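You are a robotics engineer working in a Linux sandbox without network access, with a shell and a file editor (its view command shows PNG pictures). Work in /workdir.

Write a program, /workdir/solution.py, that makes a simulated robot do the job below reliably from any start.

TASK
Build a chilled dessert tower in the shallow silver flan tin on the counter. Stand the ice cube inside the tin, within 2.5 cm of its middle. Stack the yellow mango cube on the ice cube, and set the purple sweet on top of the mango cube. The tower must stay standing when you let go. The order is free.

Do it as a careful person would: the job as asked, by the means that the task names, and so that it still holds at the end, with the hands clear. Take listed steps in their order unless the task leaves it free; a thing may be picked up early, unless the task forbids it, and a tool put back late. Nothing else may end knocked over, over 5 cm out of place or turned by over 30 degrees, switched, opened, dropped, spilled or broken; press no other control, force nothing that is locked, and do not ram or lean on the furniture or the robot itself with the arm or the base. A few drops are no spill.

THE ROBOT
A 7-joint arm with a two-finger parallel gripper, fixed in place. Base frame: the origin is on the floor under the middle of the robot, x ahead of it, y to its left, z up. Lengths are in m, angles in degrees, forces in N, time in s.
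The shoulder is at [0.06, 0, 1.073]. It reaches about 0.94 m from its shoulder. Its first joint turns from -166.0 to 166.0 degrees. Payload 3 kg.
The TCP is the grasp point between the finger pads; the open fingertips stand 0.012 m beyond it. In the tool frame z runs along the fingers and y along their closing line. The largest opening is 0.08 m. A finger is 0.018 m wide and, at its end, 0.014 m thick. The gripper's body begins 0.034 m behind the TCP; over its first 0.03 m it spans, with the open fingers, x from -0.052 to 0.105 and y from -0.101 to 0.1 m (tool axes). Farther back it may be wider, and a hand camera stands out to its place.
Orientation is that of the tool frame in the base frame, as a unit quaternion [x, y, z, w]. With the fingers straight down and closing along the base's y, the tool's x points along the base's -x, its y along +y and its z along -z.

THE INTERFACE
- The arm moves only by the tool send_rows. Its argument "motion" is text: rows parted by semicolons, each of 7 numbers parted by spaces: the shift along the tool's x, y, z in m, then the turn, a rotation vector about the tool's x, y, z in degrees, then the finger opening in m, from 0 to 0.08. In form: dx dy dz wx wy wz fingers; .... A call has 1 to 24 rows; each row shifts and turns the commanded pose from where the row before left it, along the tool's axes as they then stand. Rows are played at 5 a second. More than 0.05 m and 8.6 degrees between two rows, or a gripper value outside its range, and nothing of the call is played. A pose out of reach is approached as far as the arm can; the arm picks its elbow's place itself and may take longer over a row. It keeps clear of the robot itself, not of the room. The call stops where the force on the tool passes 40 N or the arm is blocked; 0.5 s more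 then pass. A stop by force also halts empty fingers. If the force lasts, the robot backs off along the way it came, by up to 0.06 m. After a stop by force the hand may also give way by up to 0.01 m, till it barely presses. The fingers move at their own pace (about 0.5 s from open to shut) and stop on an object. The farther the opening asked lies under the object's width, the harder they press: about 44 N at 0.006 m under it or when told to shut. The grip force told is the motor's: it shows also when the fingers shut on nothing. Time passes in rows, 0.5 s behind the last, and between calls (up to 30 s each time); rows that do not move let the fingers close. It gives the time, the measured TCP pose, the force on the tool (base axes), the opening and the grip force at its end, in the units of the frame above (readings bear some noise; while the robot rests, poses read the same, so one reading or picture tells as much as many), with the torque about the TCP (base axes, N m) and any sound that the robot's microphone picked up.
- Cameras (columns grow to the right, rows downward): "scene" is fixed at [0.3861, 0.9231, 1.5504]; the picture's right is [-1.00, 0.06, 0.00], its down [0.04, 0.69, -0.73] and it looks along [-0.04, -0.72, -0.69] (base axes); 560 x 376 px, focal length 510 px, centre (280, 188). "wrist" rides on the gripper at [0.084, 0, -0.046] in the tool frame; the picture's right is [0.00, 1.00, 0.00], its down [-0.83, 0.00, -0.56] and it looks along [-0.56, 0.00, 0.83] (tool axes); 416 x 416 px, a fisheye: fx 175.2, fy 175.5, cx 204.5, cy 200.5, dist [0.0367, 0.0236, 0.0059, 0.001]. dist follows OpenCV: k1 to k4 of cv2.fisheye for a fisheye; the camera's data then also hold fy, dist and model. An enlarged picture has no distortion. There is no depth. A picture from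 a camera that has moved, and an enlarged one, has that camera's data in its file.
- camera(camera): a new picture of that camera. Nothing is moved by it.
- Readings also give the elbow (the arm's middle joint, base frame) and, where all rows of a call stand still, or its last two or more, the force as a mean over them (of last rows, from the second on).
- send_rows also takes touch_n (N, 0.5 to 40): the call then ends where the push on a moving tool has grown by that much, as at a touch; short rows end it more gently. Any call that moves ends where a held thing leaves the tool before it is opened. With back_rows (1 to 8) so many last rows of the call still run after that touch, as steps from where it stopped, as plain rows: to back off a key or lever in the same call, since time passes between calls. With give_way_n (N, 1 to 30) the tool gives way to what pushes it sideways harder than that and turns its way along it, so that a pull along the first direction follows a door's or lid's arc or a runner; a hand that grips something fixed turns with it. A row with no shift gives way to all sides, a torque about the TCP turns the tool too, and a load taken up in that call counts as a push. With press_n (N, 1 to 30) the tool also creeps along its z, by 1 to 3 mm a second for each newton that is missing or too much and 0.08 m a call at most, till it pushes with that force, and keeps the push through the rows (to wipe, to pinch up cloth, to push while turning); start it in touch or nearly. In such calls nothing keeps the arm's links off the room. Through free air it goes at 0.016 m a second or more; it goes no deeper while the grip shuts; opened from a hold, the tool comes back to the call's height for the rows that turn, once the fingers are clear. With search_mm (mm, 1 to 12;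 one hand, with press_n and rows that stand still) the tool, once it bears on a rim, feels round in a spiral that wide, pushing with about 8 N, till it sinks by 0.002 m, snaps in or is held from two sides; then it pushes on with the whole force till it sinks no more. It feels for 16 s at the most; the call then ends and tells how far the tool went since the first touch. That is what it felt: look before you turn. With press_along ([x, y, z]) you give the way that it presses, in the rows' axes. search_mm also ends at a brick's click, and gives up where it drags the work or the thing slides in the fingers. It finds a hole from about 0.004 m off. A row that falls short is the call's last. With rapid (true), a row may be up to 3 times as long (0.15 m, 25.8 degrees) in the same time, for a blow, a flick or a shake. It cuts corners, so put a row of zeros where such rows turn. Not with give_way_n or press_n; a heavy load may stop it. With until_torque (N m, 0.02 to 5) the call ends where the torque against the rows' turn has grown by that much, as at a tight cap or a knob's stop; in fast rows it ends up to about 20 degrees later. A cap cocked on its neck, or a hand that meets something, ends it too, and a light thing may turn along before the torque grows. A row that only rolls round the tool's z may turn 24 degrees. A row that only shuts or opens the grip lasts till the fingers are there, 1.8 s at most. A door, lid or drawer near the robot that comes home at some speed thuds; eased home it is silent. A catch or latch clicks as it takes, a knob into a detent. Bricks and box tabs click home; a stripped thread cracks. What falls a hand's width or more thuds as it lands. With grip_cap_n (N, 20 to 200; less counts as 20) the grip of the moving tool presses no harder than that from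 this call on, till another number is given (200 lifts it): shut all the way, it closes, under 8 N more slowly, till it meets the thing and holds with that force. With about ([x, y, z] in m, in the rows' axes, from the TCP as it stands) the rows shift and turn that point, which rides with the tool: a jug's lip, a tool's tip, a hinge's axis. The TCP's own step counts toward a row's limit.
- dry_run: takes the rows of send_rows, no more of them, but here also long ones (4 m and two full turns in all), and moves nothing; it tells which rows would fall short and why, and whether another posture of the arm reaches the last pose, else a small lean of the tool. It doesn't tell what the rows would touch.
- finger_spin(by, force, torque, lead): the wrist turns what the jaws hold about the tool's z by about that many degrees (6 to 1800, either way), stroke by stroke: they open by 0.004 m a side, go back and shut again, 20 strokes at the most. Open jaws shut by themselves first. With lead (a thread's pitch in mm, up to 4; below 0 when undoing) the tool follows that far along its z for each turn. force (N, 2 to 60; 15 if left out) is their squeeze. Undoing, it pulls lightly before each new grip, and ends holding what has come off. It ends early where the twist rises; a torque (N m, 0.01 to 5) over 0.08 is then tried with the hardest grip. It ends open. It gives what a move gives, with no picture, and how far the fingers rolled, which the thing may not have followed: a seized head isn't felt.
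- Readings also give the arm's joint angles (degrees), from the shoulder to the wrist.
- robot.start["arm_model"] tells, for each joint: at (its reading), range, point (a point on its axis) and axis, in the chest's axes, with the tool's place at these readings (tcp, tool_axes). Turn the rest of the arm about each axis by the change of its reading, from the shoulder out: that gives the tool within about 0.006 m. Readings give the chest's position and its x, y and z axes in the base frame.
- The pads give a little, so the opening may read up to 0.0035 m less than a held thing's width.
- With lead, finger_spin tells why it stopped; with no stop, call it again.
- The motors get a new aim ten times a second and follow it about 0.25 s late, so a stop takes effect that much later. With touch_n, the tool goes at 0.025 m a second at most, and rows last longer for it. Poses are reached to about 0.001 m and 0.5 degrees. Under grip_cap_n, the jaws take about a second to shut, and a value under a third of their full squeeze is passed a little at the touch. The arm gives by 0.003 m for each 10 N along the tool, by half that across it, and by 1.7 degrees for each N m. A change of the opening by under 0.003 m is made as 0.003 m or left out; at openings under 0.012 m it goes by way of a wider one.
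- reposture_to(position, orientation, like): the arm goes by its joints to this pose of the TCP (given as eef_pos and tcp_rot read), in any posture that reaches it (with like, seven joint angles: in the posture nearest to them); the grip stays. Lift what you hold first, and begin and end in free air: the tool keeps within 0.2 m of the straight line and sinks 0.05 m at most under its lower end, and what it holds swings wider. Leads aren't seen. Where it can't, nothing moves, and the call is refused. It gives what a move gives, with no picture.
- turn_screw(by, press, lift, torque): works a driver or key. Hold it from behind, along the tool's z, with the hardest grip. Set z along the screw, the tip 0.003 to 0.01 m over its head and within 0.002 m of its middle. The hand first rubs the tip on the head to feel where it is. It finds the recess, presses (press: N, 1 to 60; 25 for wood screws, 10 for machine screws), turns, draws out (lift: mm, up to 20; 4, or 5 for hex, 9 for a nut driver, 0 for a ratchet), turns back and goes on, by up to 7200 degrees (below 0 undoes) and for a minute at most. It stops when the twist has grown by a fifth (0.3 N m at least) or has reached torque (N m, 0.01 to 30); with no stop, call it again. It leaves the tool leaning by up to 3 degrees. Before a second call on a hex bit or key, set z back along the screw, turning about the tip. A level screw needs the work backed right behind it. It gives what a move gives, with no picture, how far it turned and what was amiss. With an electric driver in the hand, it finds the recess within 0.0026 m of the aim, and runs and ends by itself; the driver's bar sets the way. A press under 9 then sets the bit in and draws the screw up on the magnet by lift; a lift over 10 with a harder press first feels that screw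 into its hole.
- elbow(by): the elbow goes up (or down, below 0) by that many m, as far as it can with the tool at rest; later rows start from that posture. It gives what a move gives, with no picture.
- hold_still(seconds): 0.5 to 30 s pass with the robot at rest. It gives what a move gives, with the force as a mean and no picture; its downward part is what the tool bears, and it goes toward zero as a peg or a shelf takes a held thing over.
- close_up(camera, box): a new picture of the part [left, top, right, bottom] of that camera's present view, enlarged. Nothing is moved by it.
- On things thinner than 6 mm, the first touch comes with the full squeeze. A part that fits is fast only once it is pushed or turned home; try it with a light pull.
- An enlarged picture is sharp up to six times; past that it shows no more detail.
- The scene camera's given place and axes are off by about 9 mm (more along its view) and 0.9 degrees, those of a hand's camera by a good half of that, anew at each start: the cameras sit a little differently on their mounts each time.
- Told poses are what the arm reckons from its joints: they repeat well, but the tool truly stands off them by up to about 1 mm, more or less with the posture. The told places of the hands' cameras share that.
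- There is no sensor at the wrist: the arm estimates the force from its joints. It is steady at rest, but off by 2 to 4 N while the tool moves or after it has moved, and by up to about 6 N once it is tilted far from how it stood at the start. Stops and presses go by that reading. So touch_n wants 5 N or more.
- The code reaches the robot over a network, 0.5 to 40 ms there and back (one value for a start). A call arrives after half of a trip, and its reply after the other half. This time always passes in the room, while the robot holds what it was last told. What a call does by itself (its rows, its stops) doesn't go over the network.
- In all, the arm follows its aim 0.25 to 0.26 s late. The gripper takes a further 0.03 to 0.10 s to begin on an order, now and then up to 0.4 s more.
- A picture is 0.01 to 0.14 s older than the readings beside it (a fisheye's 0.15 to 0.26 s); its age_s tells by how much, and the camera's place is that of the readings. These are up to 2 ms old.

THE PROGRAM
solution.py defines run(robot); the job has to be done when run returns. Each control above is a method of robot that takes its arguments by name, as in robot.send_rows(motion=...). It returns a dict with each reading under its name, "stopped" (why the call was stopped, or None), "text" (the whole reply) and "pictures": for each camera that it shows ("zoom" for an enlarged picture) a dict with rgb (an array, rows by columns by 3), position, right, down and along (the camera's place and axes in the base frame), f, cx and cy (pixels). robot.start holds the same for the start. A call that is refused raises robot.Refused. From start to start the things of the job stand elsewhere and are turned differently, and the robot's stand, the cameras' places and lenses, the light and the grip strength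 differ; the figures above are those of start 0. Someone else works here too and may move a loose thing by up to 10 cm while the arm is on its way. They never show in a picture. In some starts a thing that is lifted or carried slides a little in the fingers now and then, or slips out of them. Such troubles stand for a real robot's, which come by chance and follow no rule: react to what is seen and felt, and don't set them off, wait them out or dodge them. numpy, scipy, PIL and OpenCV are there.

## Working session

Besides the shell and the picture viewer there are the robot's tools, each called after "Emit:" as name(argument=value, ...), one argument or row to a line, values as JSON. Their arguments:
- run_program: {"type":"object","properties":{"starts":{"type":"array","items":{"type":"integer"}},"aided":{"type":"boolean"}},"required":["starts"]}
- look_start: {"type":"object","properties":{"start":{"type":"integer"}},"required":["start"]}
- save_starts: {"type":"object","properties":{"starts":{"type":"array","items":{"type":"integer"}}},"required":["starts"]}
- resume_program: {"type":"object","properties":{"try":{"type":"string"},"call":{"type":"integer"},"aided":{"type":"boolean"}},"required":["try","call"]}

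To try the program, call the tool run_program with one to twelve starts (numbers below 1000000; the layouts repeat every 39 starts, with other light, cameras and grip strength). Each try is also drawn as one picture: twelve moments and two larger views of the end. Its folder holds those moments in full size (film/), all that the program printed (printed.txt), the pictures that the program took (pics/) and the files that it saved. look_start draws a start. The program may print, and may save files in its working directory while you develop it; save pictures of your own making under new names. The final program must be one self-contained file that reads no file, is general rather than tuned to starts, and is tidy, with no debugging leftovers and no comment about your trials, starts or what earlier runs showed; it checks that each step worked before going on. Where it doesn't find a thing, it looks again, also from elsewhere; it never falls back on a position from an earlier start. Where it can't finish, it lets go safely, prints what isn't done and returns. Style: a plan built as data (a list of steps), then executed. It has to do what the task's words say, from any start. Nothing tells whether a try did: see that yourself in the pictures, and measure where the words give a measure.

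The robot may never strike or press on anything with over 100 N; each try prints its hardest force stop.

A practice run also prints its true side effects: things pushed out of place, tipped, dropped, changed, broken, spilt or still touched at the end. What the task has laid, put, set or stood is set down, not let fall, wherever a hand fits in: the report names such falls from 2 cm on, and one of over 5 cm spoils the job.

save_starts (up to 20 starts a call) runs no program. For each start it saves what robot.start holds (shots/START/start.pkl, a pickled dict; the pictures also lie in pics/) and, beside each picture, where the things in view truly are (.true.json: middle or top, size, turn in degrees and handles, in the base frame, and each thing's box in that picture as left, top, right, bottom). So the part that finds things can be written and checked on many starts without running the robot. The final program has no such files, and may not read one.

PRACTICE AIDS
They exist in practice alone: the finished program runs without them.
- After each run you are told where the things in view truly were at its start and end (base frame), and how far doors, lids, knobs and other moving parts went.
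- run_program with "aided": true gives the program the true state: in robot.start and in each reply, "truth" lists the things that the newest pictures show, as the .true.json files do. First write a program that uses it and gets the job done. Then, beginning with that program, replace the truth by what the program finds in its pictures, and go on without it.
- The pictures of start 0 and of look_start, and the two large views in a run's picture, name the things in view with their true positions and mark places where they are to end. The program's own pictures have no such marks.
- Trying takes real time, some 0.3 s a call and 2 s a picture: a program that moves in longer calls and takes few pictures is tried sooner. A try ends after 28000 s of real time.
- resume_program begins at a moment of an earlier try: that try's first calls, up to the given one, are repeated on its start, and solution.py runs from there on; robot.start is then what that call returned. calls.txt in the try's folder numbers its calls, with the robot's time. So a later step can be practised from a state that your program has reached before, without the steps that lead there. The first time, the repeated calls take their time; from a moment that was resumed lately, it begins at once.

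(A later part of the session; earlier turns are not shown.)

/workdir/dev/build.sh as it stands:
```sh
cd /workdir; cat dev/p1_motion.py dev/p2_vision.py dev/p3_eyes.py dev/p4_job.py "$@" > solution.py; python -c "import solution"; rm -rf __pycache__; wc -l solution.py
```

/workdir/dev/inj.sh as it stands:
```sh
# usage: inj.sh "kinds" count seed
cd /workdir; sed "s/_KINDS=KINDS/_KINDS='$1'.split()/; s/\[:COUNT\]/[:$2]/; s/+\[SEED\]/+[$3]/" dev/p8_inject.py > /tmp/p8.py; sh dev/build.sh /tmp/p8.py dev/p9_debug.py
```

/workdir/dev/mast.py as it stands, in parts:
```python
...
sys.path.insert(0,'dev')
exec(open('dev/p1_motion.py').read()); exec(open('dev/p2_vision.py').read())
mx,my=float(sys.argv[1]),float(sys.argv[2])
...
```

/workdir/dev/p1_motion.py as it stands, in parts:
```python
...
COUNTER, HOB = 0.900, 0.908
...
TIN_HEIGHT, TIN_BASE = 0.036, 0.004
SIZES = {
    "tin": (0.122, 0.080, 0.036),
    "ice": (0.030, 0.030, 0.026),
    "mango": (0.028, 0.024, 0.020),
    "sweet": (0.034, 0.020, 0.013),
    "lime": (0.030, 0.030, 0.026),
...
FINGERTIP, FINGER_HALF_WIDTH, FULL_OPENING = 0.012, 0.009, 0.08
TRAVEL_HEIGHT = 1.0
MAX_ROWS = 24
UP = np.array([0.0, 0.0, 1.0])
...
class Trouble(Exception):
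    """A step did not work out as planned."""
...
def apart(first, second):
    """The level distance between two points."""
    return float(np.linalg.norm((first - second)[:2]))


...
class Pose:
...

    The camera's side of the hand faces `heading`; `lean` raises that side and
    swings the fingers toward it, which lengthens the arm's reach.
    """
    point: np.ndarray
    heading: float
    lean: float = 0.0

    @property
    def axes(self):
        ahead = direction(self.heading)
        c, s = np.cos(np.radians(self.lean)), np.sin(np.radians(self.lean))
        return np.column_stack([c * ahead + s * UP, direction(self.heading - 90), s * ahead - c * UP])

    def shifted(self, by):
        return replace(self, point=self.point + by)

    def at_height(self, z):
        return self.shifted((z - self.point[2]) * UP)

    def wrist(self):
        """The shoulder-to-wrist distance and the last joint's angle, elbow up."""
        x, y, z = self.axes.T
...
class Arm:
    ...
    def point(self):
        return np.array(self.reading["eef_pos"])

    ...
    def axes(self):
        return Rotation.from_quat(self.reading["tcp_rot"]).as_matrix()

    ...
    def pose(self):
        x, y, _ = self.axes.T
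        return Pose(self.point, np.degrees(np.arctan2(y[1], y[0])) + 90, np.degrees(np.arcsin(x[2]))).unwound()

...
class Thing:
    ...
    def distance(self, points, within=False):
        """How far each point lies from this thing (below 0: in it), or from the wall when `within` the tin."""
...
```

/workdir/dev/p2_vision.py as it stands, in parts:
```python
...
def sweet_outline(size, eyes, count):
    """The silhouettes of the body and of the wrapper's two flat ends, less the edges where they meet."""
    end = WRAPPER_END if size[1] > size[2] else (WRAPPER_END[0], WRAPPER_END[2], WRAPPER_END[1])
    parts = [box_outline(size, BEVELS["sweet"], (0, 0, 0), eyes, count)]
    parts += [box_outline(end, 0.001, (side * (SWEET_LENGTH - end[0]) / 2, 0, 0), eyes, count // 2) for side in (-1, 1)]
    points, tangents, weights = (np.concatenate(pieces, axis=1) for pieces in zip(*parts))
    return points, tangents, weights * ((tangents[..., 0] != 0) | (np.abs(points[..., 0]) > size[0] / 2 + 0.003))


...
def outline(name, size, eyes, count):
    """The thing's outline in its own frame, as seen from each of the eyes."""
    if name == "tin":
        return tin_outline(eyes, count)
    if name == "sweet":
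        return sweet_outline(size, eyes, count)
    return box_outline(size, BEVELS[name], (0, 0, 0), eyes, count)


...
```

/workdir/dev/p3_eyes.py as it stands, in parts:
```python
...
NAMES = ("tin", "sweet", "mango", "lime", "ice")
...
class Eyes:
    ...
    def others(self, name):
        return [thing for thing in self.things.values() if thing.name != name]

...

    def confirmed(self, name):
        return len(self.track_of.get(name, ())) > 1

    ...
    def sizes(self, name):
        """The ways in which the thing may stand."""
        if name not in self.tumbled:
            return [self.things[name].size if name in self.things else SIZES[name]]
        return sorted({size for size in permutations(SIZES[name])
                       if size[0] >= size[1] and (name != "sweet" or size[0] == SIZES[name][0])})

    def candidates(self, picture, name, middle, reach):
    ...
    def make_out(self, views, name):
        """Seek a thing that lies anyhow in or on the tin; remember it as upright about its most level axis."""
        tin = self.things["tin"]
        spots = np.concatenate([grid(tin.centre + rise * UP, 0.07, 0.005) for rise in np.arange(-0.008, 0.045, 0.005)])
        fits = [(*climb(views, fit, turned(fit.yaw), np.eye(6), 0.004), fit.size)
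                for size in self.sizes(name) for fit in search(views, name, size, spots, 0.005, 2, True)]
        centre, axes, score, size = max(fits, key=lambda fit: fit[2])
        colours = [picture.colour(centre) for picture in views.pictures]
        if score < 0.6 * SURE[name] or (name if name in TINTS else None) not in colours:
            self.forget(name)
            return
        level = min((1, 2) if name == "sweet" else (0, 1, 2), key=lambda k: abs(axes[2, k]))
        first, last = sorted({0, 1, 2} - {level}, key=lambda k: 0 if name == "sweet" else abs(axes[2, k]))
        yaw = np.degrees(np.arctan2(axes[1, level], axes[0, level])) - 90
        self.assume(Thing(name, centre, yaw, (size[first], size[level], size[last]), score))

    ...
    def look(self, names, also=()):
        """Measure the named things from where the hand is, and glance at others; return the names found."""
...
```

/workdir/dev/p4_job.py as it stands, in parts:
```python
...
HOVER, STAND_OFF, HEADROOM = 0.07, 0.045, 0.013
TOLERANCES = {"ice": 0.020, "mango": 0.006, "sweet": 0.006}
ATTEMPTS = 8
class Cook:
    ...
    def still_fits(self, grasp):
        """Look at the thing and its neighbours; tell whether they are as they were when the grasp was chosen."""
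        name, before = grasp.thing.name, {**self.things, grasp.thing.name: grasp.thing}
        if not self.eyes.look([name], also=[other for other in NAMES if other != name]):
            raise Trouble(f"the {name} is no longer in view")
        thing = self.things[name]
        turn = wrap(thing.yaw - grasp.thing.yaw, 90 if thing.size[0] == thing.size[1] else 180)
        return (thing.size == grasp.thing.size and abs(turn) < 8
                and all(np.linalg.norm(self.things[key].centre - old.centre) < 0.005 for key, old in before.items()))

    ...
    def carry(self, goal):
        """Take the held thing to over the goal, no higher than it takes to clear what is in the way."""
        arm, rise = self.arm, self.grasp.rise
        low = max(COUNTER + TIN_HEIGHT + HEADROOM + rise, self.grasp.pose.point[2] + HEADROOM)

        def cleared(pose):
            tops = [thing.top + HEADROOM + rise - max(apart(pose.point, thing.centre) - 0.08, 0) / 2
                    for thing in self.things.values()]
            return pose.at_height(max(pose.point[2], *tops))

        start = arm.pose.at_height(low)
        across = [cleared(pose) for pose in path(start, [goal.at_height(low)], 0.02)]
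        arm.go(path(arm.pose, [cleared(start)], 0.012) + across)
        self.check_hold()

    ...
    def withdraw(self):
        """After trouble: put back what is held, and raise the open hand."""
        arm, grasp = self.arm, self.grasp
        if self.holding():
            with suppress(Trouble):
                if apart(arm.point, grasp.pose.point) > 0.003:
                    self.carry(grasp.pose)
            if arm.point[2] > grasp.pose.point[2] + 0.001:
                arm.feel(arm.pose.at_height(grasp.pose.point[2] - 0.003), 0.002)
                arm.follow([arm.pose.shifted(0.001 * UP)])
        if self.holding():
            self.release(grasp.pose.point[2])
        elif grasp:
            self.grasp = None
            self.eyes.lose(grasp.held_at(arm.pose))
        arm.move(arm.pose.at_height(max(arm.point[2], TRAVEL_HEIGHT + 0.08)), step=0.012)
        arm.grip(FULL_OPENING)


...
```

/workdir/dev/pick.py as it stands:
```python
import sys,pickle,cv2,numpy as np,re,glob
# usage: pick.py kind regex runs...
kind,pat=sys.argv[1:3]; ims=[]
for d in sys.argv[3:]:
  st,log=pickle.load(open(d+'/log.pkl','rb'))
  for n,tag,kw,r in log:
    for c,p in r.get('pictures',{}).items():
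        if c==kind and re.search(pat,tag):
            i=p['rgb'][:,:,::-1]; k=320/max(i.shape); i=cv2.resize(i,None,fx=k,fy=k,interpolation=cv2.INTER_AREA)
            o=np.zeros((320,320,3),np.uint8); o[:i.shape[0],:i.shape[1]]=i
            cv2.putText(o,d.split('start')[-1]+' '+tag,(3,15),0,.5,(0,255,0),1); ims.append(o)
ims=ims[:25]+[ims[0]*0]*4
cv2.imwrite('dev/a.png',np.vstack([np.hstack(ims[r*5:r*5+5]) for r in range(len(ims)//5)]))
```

```bash
cd /workdir; ls runs/027_start16 runs/027_start16/film; grep -v "rej\|measure" runs/027_start24/dbg.txt | cut -c1-240 | sed -n 40,150p
```

```text
runs/027_start16:
calls.txt
dbg.txt
film
film.png
log.pkl
pics
printed.txt
solution.py

runs/027_start16/film:
00_0s.png
01_47s.png
02_118s.png
03_185s.png
04_294s.png
05_468s.png
06_714s.png
07_888s.png
08_1103s.png
09_1290s.png
10_1667s.png
11_1740s.png
 100.3 #79 take 
 104.4 #81   feel False [-0.1  0.4 -0.5] [2.0, -1.5, -1.5]
 105.5 #82   width 0.0192 lead 0.3 off [-0.1  0.2 -0.7]
 105.5 #82 bring mango
 111.2 #86   look ['mango'] [ 0.9  3.7 -4.2] [ 0.24 -0.72  0.34] mango [568.1 667.4 940. ] yaw 38 s0.56 ERR [-0.9  0.4  0. ]
 111.2 #86 set_down 
 117.9 #88   feel True [0.9 1.4 8.5] [1.2, -1.3, 0.5]
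 123.5 #94   look [] [ 0.9  3.7 -4.2] [ 0.24 -0.72  0.34]
 123.5 #94 withdraw 
 127.3 #96 get_ready 
 133.6 #97 survey 
 133.6 #98   hints {}
 140.6 #106   look ['lime', 'mango', 'tin'] [ 0.8  3.9 -4.1] [ 0.27 -0.72  0.36]
 150.1 #113   look ['tin'] [ 0.8  3.9 -4.1] [ 0.26 -0.71  0.36] tin [568.  665.6 918. ] yaw 128 s0.53 ERR [-1.  -0.4  0. ]
 159.7 #120   look [] [ 0.8  3.9 -4.1] [ 0.26 -0.71  0.36]
 159.7 #121   hints {}
 177.4 #126   look [] [ 0.8  3.9 -4.1] [ 0.26 -0.71  0.36]
 185.4 #130   look [] [ 0.8  3.9 -4.1] [ 0.26 -0.71  0.36]
 193.5 #133   look [] [ 0.8  3.9 -4.1] [ 0.26 -0.71  0.36]
 204.4 #138   look [] [ 0.8  3.9 -4.1] [ 0.26 -0.71  0.36]
 211.4 #141   look [] [ 0.8  3.9 -4.1] [ 0.26 -0.71  0.36]
 220.0 #147   look [] [ 0.8  3.9 -4.1] [ 0.26 -0.71  0.36]
 230.4 #149   look [] [ 0.8  3.9 -4.1] [ 0.26 -0.71  0.36]
 237.3 #152   look [] [ 0.8  3.9 -4.1] [ 0.26 -0.71  0.36]
 244.8 #154   look [] [ 0.8  3.9 -4.1] [ 0.26 -0.71  0.36]
 256.8 #158   look [] [ 0.8  3.9 -4.1] [ 0.26 -0.71  0.36]
 263.9 #161   look [] [ 0.8  3.9 -4.1] [ 0.26 -0.71  0.36]
 272.8 #164   look [] [ 0.8  3.9 -4.1] [ 0.26 -0.71  0.36]
 282.6 #168   look [] [ 0.8  3.9 -4.1] [ 0.26 -0.71  0.36]
 290.6 #171   look [] [ 0.8  3.9 -4.1] [ 0.26 -0.71  0.36]
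 298.7 #175   look [] [ 0.8  3.9 -4.1] [ 0.26 -0.71  0.36]
 298.7 #175 peer 
 325.3 #193   make_out sweet [596.7 682.7 923.5] yaw -138 s0.44 ERR [8.7 4.7 2.5] {'name': 'milk sweet', 'centre': [0.588, 0.678, 0.921], 'size': [0.034, 0.02, 0.013], 'yaw': 64.0, 'tilt': 90, 'foot_top_z': [0.904, 0.938]}
 325.3 #193   make_out mango [566.7 667.  940.6] yaw 38 s0.77 ERR [-1.3  1.   0.6] {'name': 'frozen mango chunk', 'centre': [0.568, 0.666, 0.94], 'size': [0.028, 0.024, 0.02], 'yaw': 38.0, 'tilt': 0, 'foot_top_z': [0.93, 0.95]}
 325.3 #193 ways_out 
 325.3 #193   ways [('mango', 8.6, 0, 38, 19), ('sweet', -6.7, 4, 42, 33)]
 325.3 #193 lay_back 
 341.6 #194 take 
 345.3 #196   feel False [ 0.3 -0.   0.4] [0.9, 0.2, 0.1]
 346.4 #197   width 0.0223 lead -0.2 off [ 0.3 -0.   0.4]
 346.4 #197 withdraw 
 358.4 #202   feel True [1.2 1.3 4.5] [2.2, -0.7, -0.6]
 367.9 #209 peer 
 391.9 #227   make_out sweet [587.2 678.8 927.5] yaw 31 s0.48 ERR [-0.8  0.8  6.5] {'name': 'milk sweet', 'centre': [0.588, 0.678, 0.921], 'size': [0.034, 0.02, 0.013], 'yaw': 93.0, 'tilt': 90, 'foot_top_z': [0.904, 0.938]}
 391.9 #227   make_out ice [567.8 667.6 917.1] yaw 38 s0.79 ERR [-1.2  0.6  0.1] {'name': 'ice cube', 'centre': [0.569, 0.667, 0.917], 'size': [0.03, 0.03, 0.026], 'yaw': 38.0, 'tilt': 0, 'foot_top_z': [0.904, 0.93]}
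 391.9 #227 ways_out 
 391.9 #227   ways [('ice', 9.1, 0, 38, 14), ('sweet', -1.8, 0, 31, 36)]
 391.9 #227 lay_back 
 407.4 #229 take 
 413.4 #232   feel False [ 0.2  0.4 -0. ] [-0.1, -0.5, 1.1]
 414.6 #233   width 0.0294 lead -0.4 off [ 0.2  0.3 -0. ]
 414.6 #233 withdraw 
 425.2 #237   feel True [-0.3  0.2  3. ] [0.4, -0.3, -0.2]
 434.7 #244 peer 
 457.2 #262   make_out sweet [596.3 687.5 924.7] yaw 48 s0.39 ERR [8.3 9.5 3.7] {'name': 'milk sweet', 'centre': [0.588, 0.678, 0.921], 'size': [0.034, 0.02, 0.013], 'yaw': 68.0, 'tilt': 90, 'foot_top_z': [0.904, 0.938]}
 457.2 #262 ways_out 
 457.2 #262   ways [('sweet', -5.0, -8, 48, 36)]
 457.2 #262 drag 
 471.2 #265   feel True [ 0.8  0.4 23.5] [0.6, -1.3, 0.2]
 475.6 #266 withdraw 
 479.9 #268 peer 
 504.2 #287   make_out sweet [556.4 658.4 923.6] yaw -237 s0.44 size (0.034, 0.013, 0.02) ERR [-2.6  1.4  2.6] {'name': 'milk sweet', 'centre': [0.559, 0.657, 0.921], 'size': [0.034, 0.02, 0.013], 'yaw': -149.0, 'tilt': 90, 'foot_top_z': [0
 504.2 #287 ways_out 
 504.2 #287   ways [('sweet', -2.9, -8, -237, 30)]
 504.2 #287 drag 
 518.0 #290   feel True [-0.4  0.2 26.5] [1.0, -2.3, -0.7]
 520.3 #291 withdraw 
 524.6 #293 peer 
 547.4 #310   make_out sweet [560.  659.3 934.7] yaw 38 s0.50 ERR [-1.   1.3 13.7] {'name': 'milk sweet', 'centre': [0.561, 0.658, 0.921], 'size': [0.034, 0.02, 0.013], 'yaw': -160.0, 'tilt': 90, 'foot_top_z': [0.904, 0.938]}
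 547.4 #310 ways_out 
 547.4 #310   ways [('sweet', 12.1, 0, 38, 14)]
 547.4 #310 lay_back 
 556.6 #312 take 
 560.5 #314   feel False [-0.5 -0.1 -0.5] [0.5, -0.2, 0.5]
 561.6 #315   width 0.0192 lead 0.6 off [-0.5 -0.2 -0.4]
 561.6 #315 withdraw 
 569.8 #318   feel True [-0.5 -0.6 37.2] [1.0, -0.5, 3.2]
 577.7 #324 survey 
 577.7 #325   hints {}
 586.7 #335   look ['ice', 'lime', 'mango', 'sweet', 'tin'] [ 0.7  4.2 -4. ] [ 0.32 -0.69  0.35]
 596.5 #341   look ['ice', 'mango', 'tin'] [ 0.7  4.2 -4. ] [ 0.32 -0.7   0.35]
 604.3 #348   look [] [ 0.7  4.2 -4. ] [ 0.32 -0.7   0.35]
 604.3 #349   hints {'sweet': [0.46, 0.33]}
 623.8 #356   look [] [ 0.7  4.2 -4. ] [ 0.32 -0.7   0.35]
 631.2 #359   look [] [ 0.7  4.2 -4. ] [ 0.32 -0.7   0.35]
 637.8 #364   look [] [ 0.7  4.2 -4. ] [ 0.32 -0.7   0.35]
 646.9 #371   look [] [ 0.7  4.2 -4. ] [ 0.32 -0.7   0.35]
 654.5 #378   look [] [ 0.7  4.2 -4. ] [ 0.32 -0.7   0.35]
 661.5 #384   look [] [ 0.7  4.2 -4. ] [ 0.32 -0.7   0.35]
 670.3 #387   look [] [ 0.7  4.2 -4. ] [ 0.32 -0.7   0.35]
 676.0 #389   look [] [ 0.7  4.2 -4. ] [ 0.32 -0.7   0.35]
 681.8 #391   look [] [ 0.7  4.2 -4. ] [ 0.32 -0.7   0.35]
 692.5 #398   look [] [ 0.7  4.2 -4. ] [ 0.32 -0.7   0.35]
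 699.9 #405   look [] [ 0.7  4.2 -4. ] [ 0.32 -0.7   0.35]
 709.8 #410   look ['sweet'] [ 0.7  4.2 -4. ] [ 0.31 -0.7   0.35] sweet [457. 356. 914.] yaw 124 s0.38 size (0.034, 0.013, 0.02) ERR [-8. 12. -7.]
 719.0 #417   look [] [ 0.7  4.2 -4. ] [ 0.31 -0.7   0.35]
 726.6 #420   look [] [ 0.7  4.2 -4. ] [ 0.31 -0.7   0.35]
 732.8 #424   look [] [ 0.7  4.2 -4. ] [ 0.31 -0.7   0.35]
 732.8 #424 approach ice tin
 739.7 #427   look ['ice'] [ 0.8  4.2 -4. ] [ 0.31 -0.71  0.36] ice [428.7 534.1 913. ] yaw 2 s0.90 ERR [-0.3  1.1  0. ]
 741.3 #430   look ['ice'] [ 0.8  4.2 -4. ] [ 0.31 -0.71  0.36] ice [428.4 533.9 913. ] yaw 2 s0.87 ERR [-0.6  0.9  0. ]
 741.3 #430   grasp [428. 534. 921.] rel -143 lean 0 0.03 0.041999999999999996
 741.3 #430 take 
 746.2 #433   feel False [0.1 0.4 0.3] [1.1, -0.5, 1.9]
 747.4 #434   width 0.0294 lead 0.4 off [0.2 0.4 0.3]
 747.4 #434 bring tin
 752.5 #437   look ['tin'] [ 0.9  4.2 -4. ] [ 0.32 -0.72  0.34] tin [474.4 372.4 918. ] yaw 108 s0.48 ERR [-0.6  0.4  0. ]
 752.5 #437 set_down 
 756.2 #439   feel True [-0.3  1.  20.9] [0.8, 0.9, 2.2]
 756.2 #439 withdraw 
 766.8 #443   feel True [-0.1  0.2  3. ] [1.0, -0.3, -0.4]
```

```bash
cd /workdir; cut -c1-200 runs/027_start17/dbg.txt | grep -n "" | sed -n '/INJECT drop_near/,$p' | head -70; python dev/pick.py zoom 'approach sweet' runs/027_start17
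```

```text
114: 182.9 #132 INJECT drop_near sweet
115: 185.5 #134 withdraw 
116: 190.3 #137 get_ready 
117: 195.7 #138 survey 
118: 195.7 #139   hints {}
119: 200.4 #143    measure tin [ -5.2 564.8 918. ] yaw 131 s0.59 ERR [-0.2  0.8  0. ]
120: 200.4 #144    measure sweet [-47.4 528.2 906.5] yaw 39 s0.49 ERR [-1.4  0.2  0.5]
121: 200.4 #145    measure mango [ -5.4 564.7 940. ] yaw 131 s0.73 ERR [-1.4  0.7  0. ]
122: 200.4 #146    measure lime [367.4 651.2 913. ] yaw 6 s0.74 ERR [-0.6  0.2  0. ]
123: 200.4 #146   look ['lime', 'mango', 'sweet', 'tin'] [0.2 4.8 0.5] [ 0.04 -0.09  0.02]
124: 205.3 #149    measure sweet [-46.6 529.2 906.5] yaw 39 s0.46 ERR [-0.6  1.2  0.5]
125: 205.3 #149   look ['sweet'] [0.1 4.8 0.5] [ 0.04 -0.08  0.03] sweet [-46.7 529.2 906.5] yaw 39 s0.46 ERR [-0.7  1.2  0.5]
126: 205.3 #149 approach sweet mango
127: 210.9 #152    measure sweet [-46.3 529.1 906.5] yaw 39 s0.47 ERR [-0.3  1.1  0.5]
128: 210.9 #152   look ['sweet'] [0.1 4.8 0.5] [ 0.04 -0.08  0.03] sweet [-46.3 529.1 906.5] yaw 39 s0.47 ERR [-0.3  1.1  0.5]
129: 213.0 #155      rej sweet [-54.5 521.4 896.1] yaw 39 s0.33 ERR [-8.5 -6.6 -9.9] True
130: 213.0 #155      rej sweet [-47.  528.2 905.5] yaw 39 s0.22 ERR [-1.   0.2 -0.5] False
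131: 213.0 #155      rej sweet [-47.  528.2 905.5] yaw 39 s0.22 ERR [-1.   0.2 -0.5] False
132: 213.0 #155      rej sweet [-57.9 501.8 890.5] yaw -26 s0.11 size (0.034, 0.013, 0.02) ERR [-11.9 -26.2 -15.5] True
133: 213.0 #155      rej sweet [-53.4 531.5 909.4] yaw 74 s0.08 size (0.034, 0.013, 0.02) ERR [-7.4  3.5  3.4] False
134: 213.0 #155    measure FAILED sweet [-46.3 529.1 906.5] yaw 39 s0.47 ERR [-0.3  1.1  0.5]
135: 213.0 #155   look [] [0.1 4.8 0.5] [ 0.04 -0.08  0.03]
136: 213.0 #155 withdraw 
137: 220.3 #158 get_ready 
138: 225.5 #159 survey 
139: 225.5 #160   hints {}
140: 229.3 #163    measure tin [ -4.7 565.  918. ] yaw 131 s0.58 ERR [0.3 1.  0. ]
141: 229.3 #164    measure mango [ -5.  564.9 940. ] yaw 130 s0.73 ERR [-1.   0.9  0. ]
142: 229.3 #165    measure lime [367.8 651.9 913. ] yaw 8 s0.73 ERR [-0.2  0.9  0. ]
143: 229.3 #165   look ['lime', 'mango', 'tin'] [0.1 4.8 0.5] [ 0.04 -0.09  0.02]
144: 237.5 #168    measure sweet [-46.7 528.8 906.5] yaw 39 s0.48 ERR [-0.7  0.8  0.5]
145: 237.5 #168   look ['sweet'] [0.1 4.8 0.5] [ 0.04 -0.09  0.02] sweet [-46.7 528.8 906.5] yaw 39 s0.48 ERR [-0.7  0.8  0.5]
146: 237.5 #168 approach sweet mango
147: 243.4 #171    measure sweet [-46.7 529.  906.5] yaw 39 s0.45 ERR [-0.7  1.   0.5]
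148: 243.4 #171   look ['sweet'] [0.1 4.8 0.4] [ 0.04 -0.09  0.02] sweet [-46.8 529.  906.5] yaw 39 s0.45 ERR [-0.8  1.   0.5]
149: 245.3 #174      rej sweet [-47.1 528.4 905.5] yaw 38 s0.20 ERR [-1.1  0.4 -0.5] False
150: 245.3 #174      rej sweet [-47.  528.8 905.8] yaw 39 s0.20 ERR [-1.   0.8 -0.2] False
151: 245.3 #174      rej sweet [-47.8 528.  904.8] yaw 38 s0.20 ERR [-1.8  0.  -1.2] False
152: 245.3 #174      rej sweet [-65.  512.1 894.8] yaw 129 s0.17 size (0.034, 0.013, 0.02) ERR [-19.  -15.9 -11.2] True
153: 245.3 #174      rej sweet [-51.  519.4 908.7] yaw 129 s0.14 size (0.034, 0.013, 0.02) ERR [-5.  -8.6  2.7] False
154: 245.3 #174    measure FAILED sweet [-46.8 529.  906.5] yaw 39 s0.45 ERR [-0.8  1.   0.5]
155: 245.3 #175      rej sweet [-79.5 501.3 906.1] yaw 42 s0.25 ERR [-33.5 -26.7   0.1] False
156: 245.3 #175      rej sweet [-79.3 501.7 906.5] yaw 41 s0.25 ERR [-33.3 -26.3   0.5] False
157: 245.3 #175      rej sweet [-79.7 501.2 905.8] yaw 42 s0.25 ERR [-33.7 -26.8  -0.2] False
158: 245.3 #175      rej sweet [-70.6 496.1 906.8] yaw 86 s0.11 size (0.034, 0.013, 0.02) ERR [-24.6 -31.9   0.8] False
159: 245.3 #175      rej sweet [-72.5 514.4 911.9] yaw 12 s0.11 size (0.034, 0.013, 0.02) ERR [-26.5 -13.6   5.9] False
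160: 245.3 #175    measure FAILED sweet [-79.6 501.2 906.5] yaw 41 s0.25 ERR [-33.6 -26.8   0.5]
161: 245.3 #176      rej sweet [-79.5 501.3 906.1] yaw 42 s0.25 ERR [-33.5 -26.7   0.1] False
162: 245.3 #176      rej sweet [-79.4 501.8 906.5] yaw 41 s0.25 ERR [-33.4 -26.2   0.5] False
163: 245.3 #176      rej sweet [-79.5 501.4 906.2] yaw 41 s0.25 ERR [-33.5 -26.6   0.2] False
164: 245.3 #176      rej sweet [-85.  486.2 890.5] yaw 87 s0.11 size (0.034, 0.013, 0.02) ERR [-39.  -41.8 -15.5] True
165: 245.3 #176      rej sweet [-67.5 505.7 910. ] yaw 67 s0.09 size (0.034, 0.013, 0.02) ERR [-21.5 -22.3   4. ] False
166: 245.3 #176    measure FAILED sweet [-79.6 501.4 906.5] yaw 41 s0.25 ERR [-33.6 -26.6   0.5]
167: 245.3 #177      rej sweet [-79.5 501.3 906.1] yaw 42 s0.24 ERR [-33.5 -26.7   0.1] False
168: 245.3 #177      rej sweet [-79.5 501.5 906.2] yaw 41 s0.24 ERR [-33.5 -26.5   0.2] False
169: 245.3 #177      rej sweet [-79.3 501.7 906.5] yaw 41 s0.24 ERR [-33.3 -26.3   0.5] False
170: 245.3 #177      rej sweet [-85.2 485.9 887.3] yaw 87 s0.12 size (0.034, 0.013, 0.02) ERR [-39.2 -42.1 -18.7] True
171: 245.3 #177      rej sweet [-70.2 498.1 909.7] yaw 81 s0.09 size (0.034, 0.013, 0.02) ERR [-24.2 -29.9   3.7] False
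172: 245.3 #177    measure FAILED sweet [-79.4 501.2 906.5] yaw 41 s0.25 ERR [-33.4 -26.8   0.5]
173: 245.3 #177   look [] [0.1 4.8 0.4] [ 0.04 -0.09  0.02]
174: 245.3 #177 withdraw 
175: 253.9 #180 get_ready 
176: 259.2 #181 survey 
177: 259.2 #182   hints {}
178: 263.9 #186    measure tin [ -4.8 564.7 918. ] yaw 130 s0.57 ERR [0.2 0.7 0. ]
179: 263.9 #187    measure mango [ -4.9 564.7 940. ] yaw 130 s0.73 ERR [-0.9  0.7  0. ]
180: 263.9 #188    measure lime [367.9 651.3 913. ] yaw 7 s0.73 ERR [-0.1  0.3  0. ]
181: 263.9 #188   look ['lime', 'mango', 'tin'] [0.2 4.9 0.4] [ 0.05 -0.09  0.01]
182: 273.9 #192    measure sweet [-46.4 528.7 906.5] yaw 39 s0.47 ERR [-0.4  0.7  0.5]
183: 273.9 #192   look ['sweet'] [0.2 4.9 0.4] [ 0.05 -0.09  0.02] sweet [-46.5 528.7 906.5] yaw 39 s0.47 ERR [-0.5  0.7  0.5]
```

View /workdir/dev/a.png

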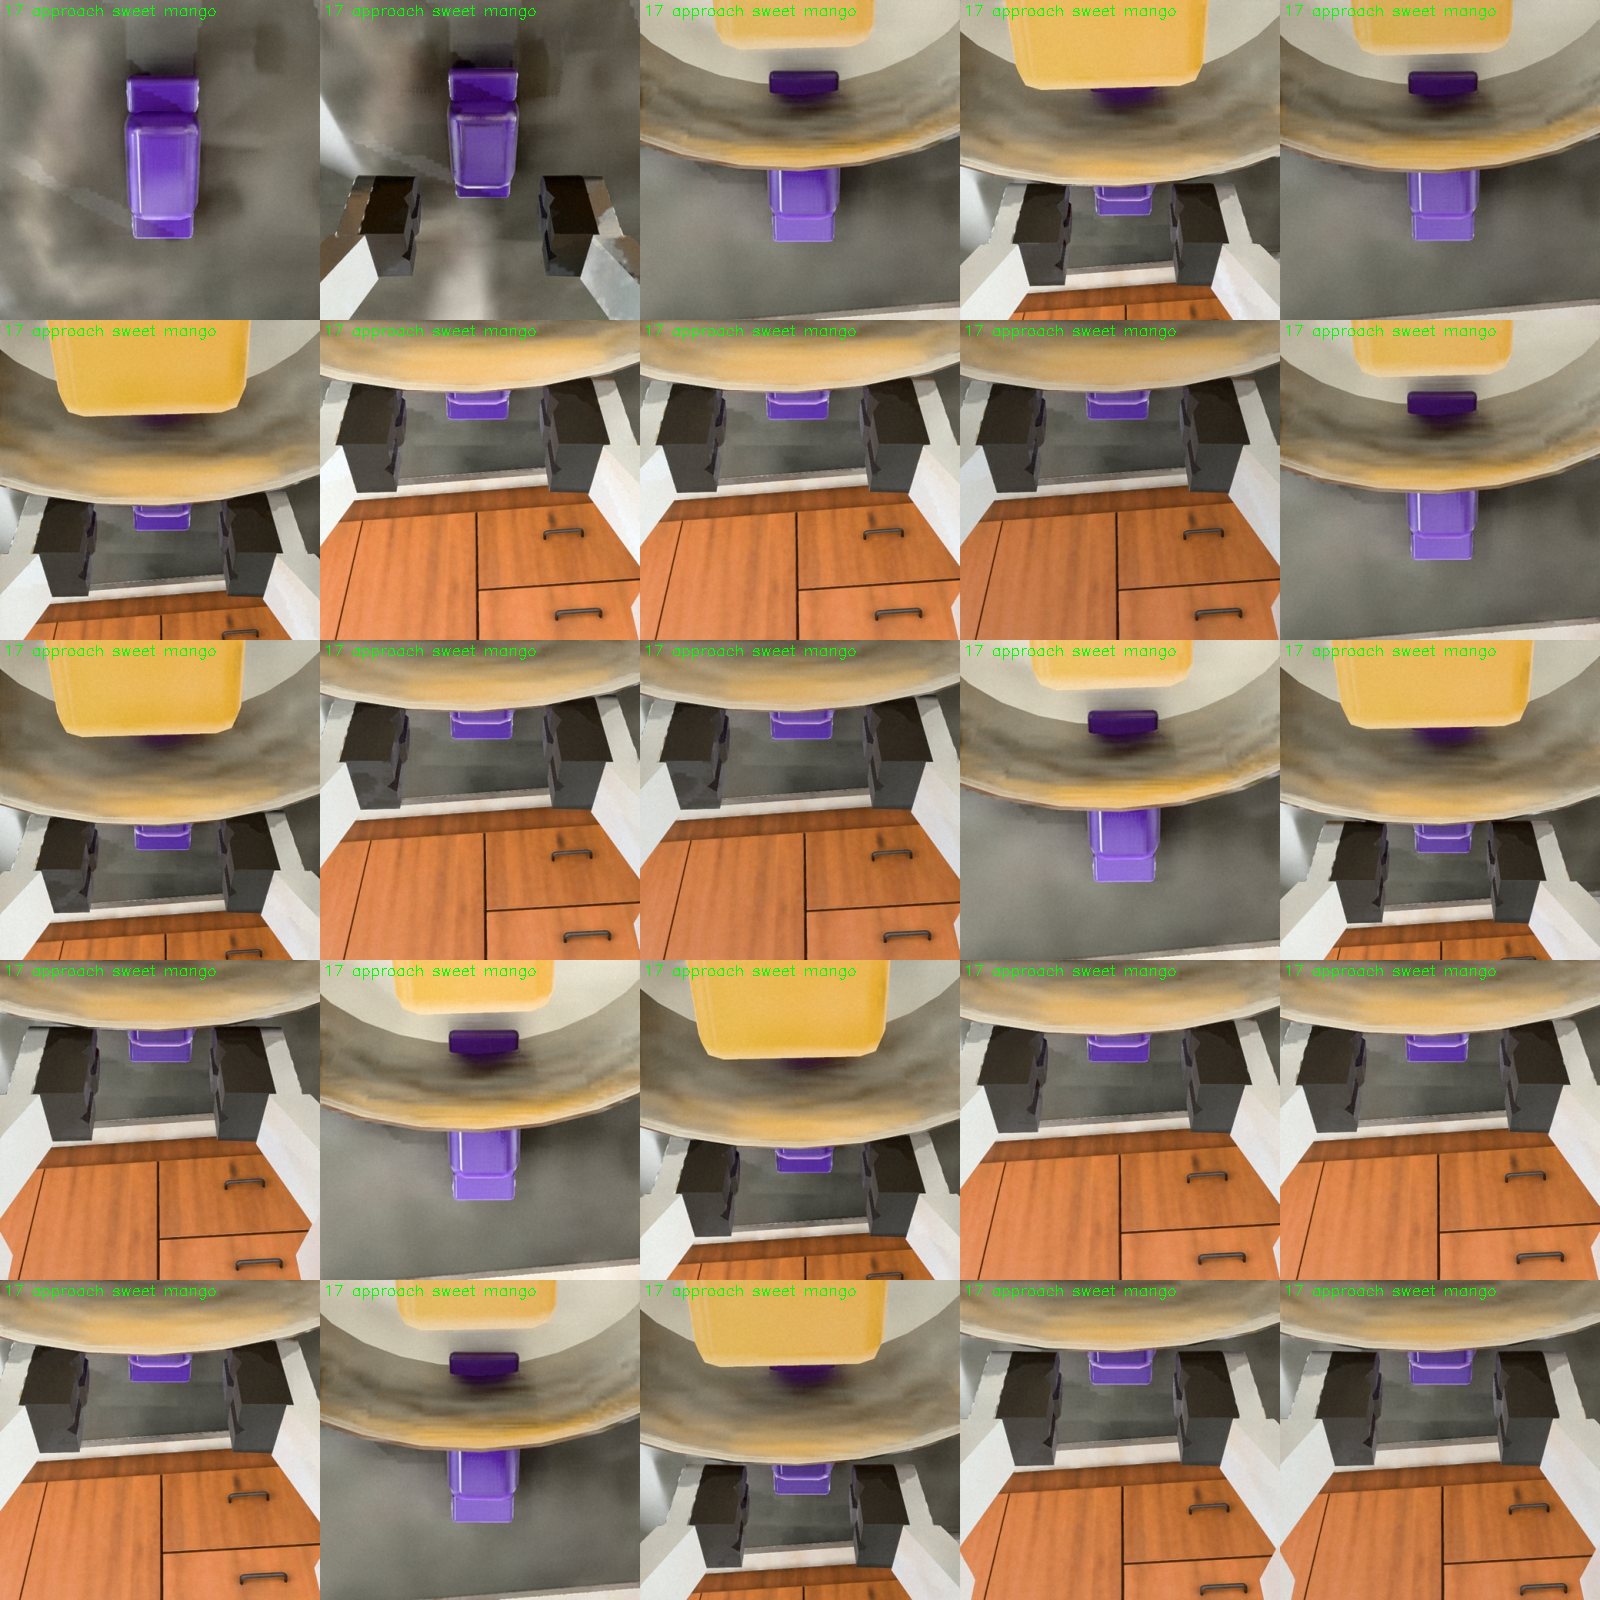

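```bash
cd /workdir; cp dev/p2_vision.py /tmp/p2.bak; cp dev/p3_eyes.py /tmp/p3.bak; cp dev/p4_job.py /tmp/p4.bak
python - <<'E'
import re
def sub(f,a,b):
    s=open(f).read(); assert s.count(a)==1,(f,a,s.count(a)); open(f,'w').write(s.replace(a,b))
sub('dev/p2_vision.py','''    if name == "sweet":
        return sweet_outline''','''    if name == "sweet" and size[0] == max(size):
        return sweet_outline''')
sub('dev/p2_vision.py','"""The silhouettes of the body and of the wrapper\'s two flat ends, less the edges where they meet."""','"""The silhouettes of a lying sweet\'s body and of its wrapper\'s flat ends, less the edges where they meet."""')
sub('dev/p3_eyes.py','''        return sorted({size for size in permutations(SIZES[name])
                       if size[0] >= size[1] and (name != "sweet" or size[0] == SIZES[name][0])})
''','''        return sorted({size for size in permutations(SIZES[name]) if size[0] >= size[1]})
''')
sub('dev/p3_eyes.py','''        level = min((1, 2) if name == "sweet" else (0, 1, 2), key=lambda k: abs(axes[2, k]))
        first, last = sorted({0, 1, 2} - {level}, key=lambda k: 0 if name == "sweet" else abs(axes[2, k]))
''','''        by_slope = list(np.argsort(np.abs(axes[2])))
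        level = next(k for k in by_slope if name != "sweet" or size[k] < max(size))
        first, last = (k for k in by_slope if k != level)
''')
sub('dev/p3_eyes.py','''    def confirmed(self, name):''','''    def screened(self, name, eye):
        """Whether something stands between the eye and the thing."""
        sight = np.linspace(eye, self.things[name].centre, 40)
        return any(other.distance(sight).min() < 0 for other in self.others(name))

    def confirmed(self, name):''')
sub('dev/p4_job.py','''        if not self.eyes.look([name], also=[other for other in NAMES if other != name]):
            raise Trouble(f"the {name} is no longer in view")
''','''        found = self.eyes.look([name], also=[other for other in NAMES if other != name])
        if not (found or self.eyes.screened(name, self.arm.camera)):
            raise Trouble(f"the {name} is no longer in view")
''')
sub('dev/p1_motion.py','''    @property
    def width(self):
        return self.reading''','''    @property
    def camera(self):
        return self.point + self.axes @ HAND_CAMERA

    @property
    def width(self):
        return self.reading''')
sub('dev/p1_motion.py','''TRAVEL_HEIGHT = 1.0
''','''HAND_CAMERA = np.array([0.084, 0.0, -0.046])
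TRAVEL_HEIGHT = 1.0
''')
sub('dev/p4_job.py','''        arm, rise = self.arm, self.grasp.rise
        low = max(COUNTER + TIN_HEIGHT + HEADROOM + rise, self.grasp.pose.point[2] + HEADROOM)

        def cleared(pose):
            tops = [thing.top + HEADROOM + rise - max(apart(pose.point, thing.centre) - 0.08, 0) / 2
''','''        arm, grasp = self.arm, self.grasp
        hang = grasp.rise + TUMBLED_OVERHANG * (grasp.thing.name in self.eyes.tumbled)
        low = max(COUNTER + TIN_HEIGHT + HEADROOM + hang, grasp.pose.point[2] + HEADROOM)

        def cleared(pose):
            tops = [thing.top + HEADROOM + hang - max(apart(pose.point, thing.centre) - 0.08, 0) / 2
''')
sub('dev/p4_job.py','''TOLERANCES =''','''TUMBLED_OVERHANG = 0.02  # a thing that has tumbled may hang this much lower in the fingers than it seems to
TOLERANCES =''')
E
sh dev/inj.sh "drop_mid drop_near late late shift shift_tin" 2 7
```

```text
1340 solution.py
```

Emit:
run_program(
  starts=[16,17,22,24],
  aided=true,
)

```text
start 16: the program ran to its end; ended at 732 s after 478 calls; force stops 0; side effects: none; picture: runs/028_start16/film.png
truly, at the start (base frame, m): ice cube middle [0.487, 0.612, 0.913], turned -53.0 degrees; llanera top [0.475, 0.385, 0.904], turned -99.0 degrees; frozen mango chunk middle [0.609, 0.318, 0.91], turned -15.0 degrees; milk sweet middle [0.57, 0.214, 0.906], turned 70.0 degrees
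truly, at the end (base frame, m): ice cube middle [0.485, 0.385, 0.919], turned 154.0 degrees; llanera top [0.485, 0.383, 0.904], turned -98.0 degrees; frozen mango chunk middle [0.482, 0.386, 0.944], turned -96.0 degrees; milk sweet middle [0.482, 0.386, 0.971], turned 141.0 degrees; flan mould middle [0.485, 0.383, 0.918], turned -98.0 degrees; calamansi middle [0.721, 0.495, 0.913], turned -135.0 degrees
truly, parts that move: middle hob right knob turns from 0 (shut) to 160 (open) degrees: 0 at the start, 0 to 0 on the way, 0 at the end; far hob left knob turns from 0 (shut) to 160 (open) degrees: 0 at the start, 0 to 0 on the way, 0 at the end; middle hob left knob turns from 0 (shut) to 160 (open) degrees: 0 at the start, 0 to 0 on the way, 0 at the end
inject [('drop_near', 'ice'), ('drop_near', 'sweet')]
Trouble: a move was stopped (injected drop).
Trouble: a move was stopped (injected drop).
Trouble: the mango does not keep still.
Done: the tower stands in the tin.
t 731.4 calls 478

start 17: the program ran to its end; ended at 447 s after 329 calls; force stops 0; side effects: none; picture: runs/028_start17/film.png
truly, at the start (base frame, m): ice cube middle [0.108, 0.449, 0.913], turned 167.0 degrees; llanera top [-0.005, 0.564, 0.904], turned 130.0 degrees; frozen mango chunk middle [0.439, 0.712, 0.91], turned 149.0 degrees; milk sweet middle [0.274, 0.529, 0.906], turned 30.0 degrees; calamansi middle [0.368, 0.651, 0.913], turned -135.0 degrees; flan mould middle [-0.005, 0.564, 0.918], turned 130.0 degrees
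truly, at the end (base frame, m): ice cube middle [-0.007, 0.565, 0.917], turned 130.0 degrees; llanera top [-0.005, 0.564, 0.904], turned 130.0 degrees; frozen mango chunk middle [-0.008, 0.565, 0.942], turned 131.0 degrees; milk sweet middle [-0.009, 0.566, 0.96], turned -139.0 degrees; flan mould middle [-0.005, 0.564, 0.918], turned 130.0 degrees; calamansi middle [0.368, 0.651, 0.913], turned -135.0 degrees; middle hob right knob middle [-0.199, 0.935, 0.917], turned to 0.0 degrees (shut 0.0, open 160.0)
truly, parts that move: far hob left knob turns from 0 (shut) to 160 (open) degrees: 0 at the start, 0 to 0 on the way, 0 at the end; middle hob right knob turns from 0 (shut) to 160 (open) degrees: 0 at the start, 0 to 0 on the way, 0 at the end
inject [('late', 'mango'), ('drop_near', 'sweet')]
Trouble: the fingers do not get down around the mango.
Trouble: the mango does not stand well on the ice.
Trouble: a move was stopped (injected drop).
Done: the tower stands in the tin.
t 446.6 calls 329

start 22: the program ran to its end; ended at 872 s after 556 calls; force stops 0; side effects: none; picture: runs/028_start22/film.png
truly, at the start (base frame, m): ice cube middle [0.286, 0.392, 0.913], turned -111.0 degrees; llanera top [0.521, 0.483, 0.904], turned -2.0 degrees; frozen mango chunk middle [0.59, 0.141, 0.91], turned 45.0 degrees; milk sweet middle [0.67, 0.322, 0.906], turned 174.0 degrees; middle hob right knob middle [0.154, 0.793, 0.917], turned to 0.0 degrees (shut 0.0, open 160.0); flan mould middle [0.521, 0.483, 0.918], turned -2.0 degrees
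truly, at the end (base frame, m): ice cube middle [0.524, 0.485, 0.917], turned -3.0 degrees; llanera top [0.522, 0.484, 0.904], turned -2.0 degrees; frozen mango chunk middle [0.525, 0.485, 0.94], turned 86.0 degrees; milk sweet middle [0.524, 0.486, 0.956], turned 176.0 degrees; flan mould middle [0.522, 0.484, 0.918], turned -2.0 degrees; calamansi middle [0.609, 0.397, 0.913], turned -135.0 degrees
truly, parts that move: middle hob right knob turns from 0 (shut) to 160 (open) degrees: 0 at the start, 0 to 0 on the way, 0 at the end; far hob left knob turns from 0 (shut) to 160 (open) degrees: 0 at the start, 0 to 0 on the way, 0 at the end
inject [('late', 'sweet'), ('late', 'ice')]
Trouble: the fingers do not get down around the ice.
Trouble: the sweet does not stand well on the mango.
Trouble: the grip on the sweet has the wrong width.
Done: the tower stands in the tin.
t 871.6 calls 556

start 24: the program ran to its end; ended at 472 s after 273 calls; force stops 0; side effects: none; picture: runs/028_start24/film.png
truly, at the start (base frame, m): ice cube middle [0.43, 0.532, 0.913], turned -88.0 degrees; llanera top [0.569, 0.665, 0.904], turned -52.0 degrees; frozen mango chunk middle [0.758, 0.499, 0.91], turned -14.0 degrees; milk sweet middle [0.467, 0.344, 0.906], turned 125.0 degrees
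truly, at the end (base frame, m): ice cube middle [0.428, 0.533, 0.913], turned 1.0 degrees; llanera top [0.569, 0.666, 0.904], turned -52.0 degrees; frozen mango chunk middle [0.757, 0.5, 0.91], turned -14.0 degrees; milk sweet middle [0.584, 0.681, 0.921], turned 79.0 degrees; flan mould middle [0.569, 0.666, 0.918], turned -52.0 degrees; calamansi middle [0.781, 0.569, 0.913], turned -135.0 degrees; middle hob right knob middle [0.19, 0.828, 0.917], turned to 0.0 degrees (shut 0.0, open 160.0)
truly, parts that move: middle hob right knob turns from 0 (shut) to 160 (open) degrees: 0 at the start, 0 to 0 on the way, 0 at the end; middle hob left knob turns from 0 (shut) to 160 (open) degrees: 0 at the start, 0 to 0 on the way, 0 at the end
inject [('late', 'sweet'), ('shift_tin', 'mango')]
Trouble: the sweet does not stand well on the mango.
Trouble: what lies in the tin is out of reach.
Not done: setting the ice on the tin; setting the mango on the ice; setting the sweet on the mango
t 472.2 calls 273
```

```bash
cd /workdir; grep -v "rej" runs/028_start16/dbg.txt | cut -c1-170 | grep -n "approach mango" ; grep -v "rej\|measure" runs/028_start16/dbg.txt | cut -c1-190 | tail -62 | head -42; echo; grep -v "rej\|measure" runs/028_start24/dbg.txt | cut -c1-230 | tail -18
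```

```text
63:  96.9 #76 approach mango ice
264: 622.4 #387 approach mango ice
291: 666.6 #429 approach mango ice
 558.5 #337   feel False [-0.2  0.1  1.5] [-0.2, -1.3, 0.5]
 569.4 #345 survey 
 569.4 #346   hints {}
 577.9 #357   look ['lime', 'mango', 'sweet', 'tin'] [-2.1 -2.9  7.2] [-0.04 -0.06 -0.01]
 585.4 #362   look ['ice', 'mango', 'sweet'] [-2.1 -2.9  7.2] [-0.04 -0.06 -0.01]
 591.5 #366   look ['ice'] [-2.1 -2.9  7.2] [-0.04 -0.06 -0.01] ice [486.2 612.  915. ] yaw 128 s0.90 size (0.03, 0.026, 0.03) ERR [-0.8  0.   0. ]
 591.5 #366 approach ice tin
 595.1 #369   look ['ice'] [-2.1 -3.   7.2] [-0.05 -0.06 -0.01] ice [486.4 612.5 915. ] yaw 128 s0.90 size (0.03, 0.026, 0.03) ERR [-0.6  0.5  0. ]
 596.8 #372   look ['ice'] [-2.1 -3.   7.3] [-0.05 -0.06 -0.01] ice [486.1 612.5 915. ] yaw 128 s0.90 size (0.03, 0.026, 0.03) ERR [-0.9  0.5  0. ]
 596.8 #372   grasp [486. 612. 921.] rel -107 lean 0 0.026 0.038
 596.8 #372 take 
 601.9 #375   feel False [0.2 0.3 0.6] [-0.5, -0.4, -0.4]
 603.0 #376   width 0.0256 lead 0.1 off [0.2 0.3 0.5]
 603.0 #376 bring tin
 608.4 #379   look ['tin'] [-2.2 -3.   7.2] [-0.05 -0.05 -0.01] tin [483.7 383.4 918. ] yaw 84 s0.49 ERR [-1.3  0.4  0. ]
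 608.4 #379 set_down 
 613.8 #381   feel False [-0.1  0.   0. ] [0.4, -0.1, -0.8]
 617.8 #382   feel True [-0.5  0.8  9. ] [0.5, -0.6, 0.0]
 622.4 #387   look ['ice'] [-2.2 -3.   7.2] [-0.05 -0.05 -0.01] ice [483.7 384.7 919. ] yaw -6 s0.89 size (0.03, 0.026, 0.03) ERR [-1.3  0.7  0. ]
 622.4 #387 approach mango ice
 626.2 #391   look ['mango'] [-2.2 -3.   7.3] [-0.05 -0.05 -0.01] mango [605.8 319.  910. ] yaw 166 s0.71 ERR [-1.2  1.   0. ]
 629.8 #395   look ['mango'] [-2.1 -3.   7.3] [-0.05 -0.06 -0.  ] mango [605.6 319.  910. ] yaw 166 s0.70 ERR [-1.4  1.   0. ]
 632.1 #398   look ['mango'] [-2.1 -3.   7.3] [-0.05 -0.06 -0.01] mango [606.  318.9 910. ] yaw 166 s0.70 ERR [-1.   0.9  0. ]
 635.9 #402   look ['mango'] [-2.1 -3.   7.3] [-0.05 -0.06 -0.  ] mango [605.6 319.1 910. ] yaw 166 s0.72 ERR [-1.4  1.1  0. ]
 638.5 #405   look ['mango'] [-2.1 -3.   7.3] [-0.05 -0.06 -0.  ] mango [605.4 319.1 910. ] yaw 166 s0.73 ERR [-1.6  1.1  0. ]
 642.2 #409   look ['mango'] [-2.1 -3.   7.3] [-0.05 -0.06 -0.  ] mango [605.9 319.1 910. ] yaw 166 s0.73 ERR [-1.1  1.1  0. ]
 644.5 #412   look ['mango'] [-2.1 -3.   7.3] [-0.05 -0.06 -0.  ] mango [605.8 318.8 910. ] yaw 166 s0.69 ERR [-1.2  0.8  0. ]
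 646.6 #413 withdraw 
 650.3 #415 get_ready 
 655.9 #416 survey 
 655.9 #417   hints {}
 660.2 #425   look ['ice', 'lime', 'mango', 'sweet', 'tin'] [-2.2 -3.   7.3] [-0.05 -0.06 -0.  ]
 666.6 #429   look ['sweet'] [-2.2 -3.   7.3] [-0.04 -0.06 -0.  ] sweet [565.6 216.2 917. ] yaw 158 s0.59 size (0.02, 0.013, 0.034) ERR [-1.4  0.2  0. ]
 666.6 #429 approach mango ice
 669.9 #432   look ['mango'] [-2.2 -3.   7.3] [-0.04 -0.05 -0.  ] mango [606.1 319.3 910. ] yaw 166 s0.76 ERR [-0.9  1.3  0. ]
 672.2 #435   look ['mango'] [-2.2 -3.   7.3] [-0.05 -0.05 -0.  ] mango [606.2 319.3 910. ] yaw 166 s0.78 ERR [-0.8  1.3  0. ]
 672.2 #435   grasp [606. 319. 916.] rel -135 lean 0 0.028 0.04
 672.2 #435 take 
 677.1 #437   feel False [ 0.3  0.5 -0.7] [0.5, -0.4, -0.1]
 678.3 #438   width 0.0259 lead 0.6 off [ 0.4  0.5 -0.7]
 678.3 #438 bring ice
 682.7 #441   look ['ice'] [-2.2 -3.1  7.3] [-0.06 -0.05  0.  ] ice [484.3 384.7 919. ] yaw -6 s0.88 size (0.03, 0.026, 0.03) ERR [-0.7  0.7  0. ]

 354.7 #209   width 0.0224 lead 0.2 off [-0.6  0.4 -0.9]
 354.7 #209 withdraw 
 368.8 #213   feel True [-0.5 -0.6  2.9] [0.4, -0.7, 0.4]
 378.3 #220 peer 
 400.6 #238   make_out sweet [583.1 681.5 933. ] yaw 42 s0.51 size (0.013, 0.02, 0.034) ERR [-0.9  0.5 12. ] {'name': 'milk sweet', 'centre': [0.584, 0.681, 0.921], 'size': [0.034, 0.02, 0.013], 'yaw': 135.0, 'tilt': 90, 'foot_top
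 400.6 #238   make_out ice [567.5 666.2 915.9] yaw 39 s0.81 ERR [-0.5  1.2 -1.1] {'name': 'ice cube', 'centre': [0.568, 0.665, 0.917], 'size': [0.03, 0.03, 0.026], 'yaw': 39.0, 'tilt': 0, 'foot_top_z': [0.904, 0.93]}
 400.6 #238 ways_out 
 400.6 #238   ways [('ice', 8.3, 0, 39, 14), ('sweet', -3.3, 0, 42, 19)]
 400.6 #238 lay_back 
 412.6 #240 take 
 417.9 #242   feel False [ 0.1 -0.3 -0.4] [-0.8, -0.8, 0.7]
 419.0 #243   width 0.0296 lead 0.1 off [ 0.1 -0.2 -0.3]
 419.0 #243 withdraw 
 432.7 #247   feel True [-1.2  0.2  2. ] [1.8, -2.5, 1.7]
 442.1 #254 peer 
 463.4 #271   make_out sweet [583.4 681.5 921.8] yaw -234 s0.54 size (0.02, 0.013, 0.034) ERR [-0.6  0.5  0.8] {'name': 'milk sweet', 'centre': [0.584, 0.681, 0.921], 'size': [0.034, 0.02, 0.013], 'yaw': 79.0, 'tilt': 90, 'foot_to
 463.4 #271 ways_out 
 463.4 #271 withdraw 
```

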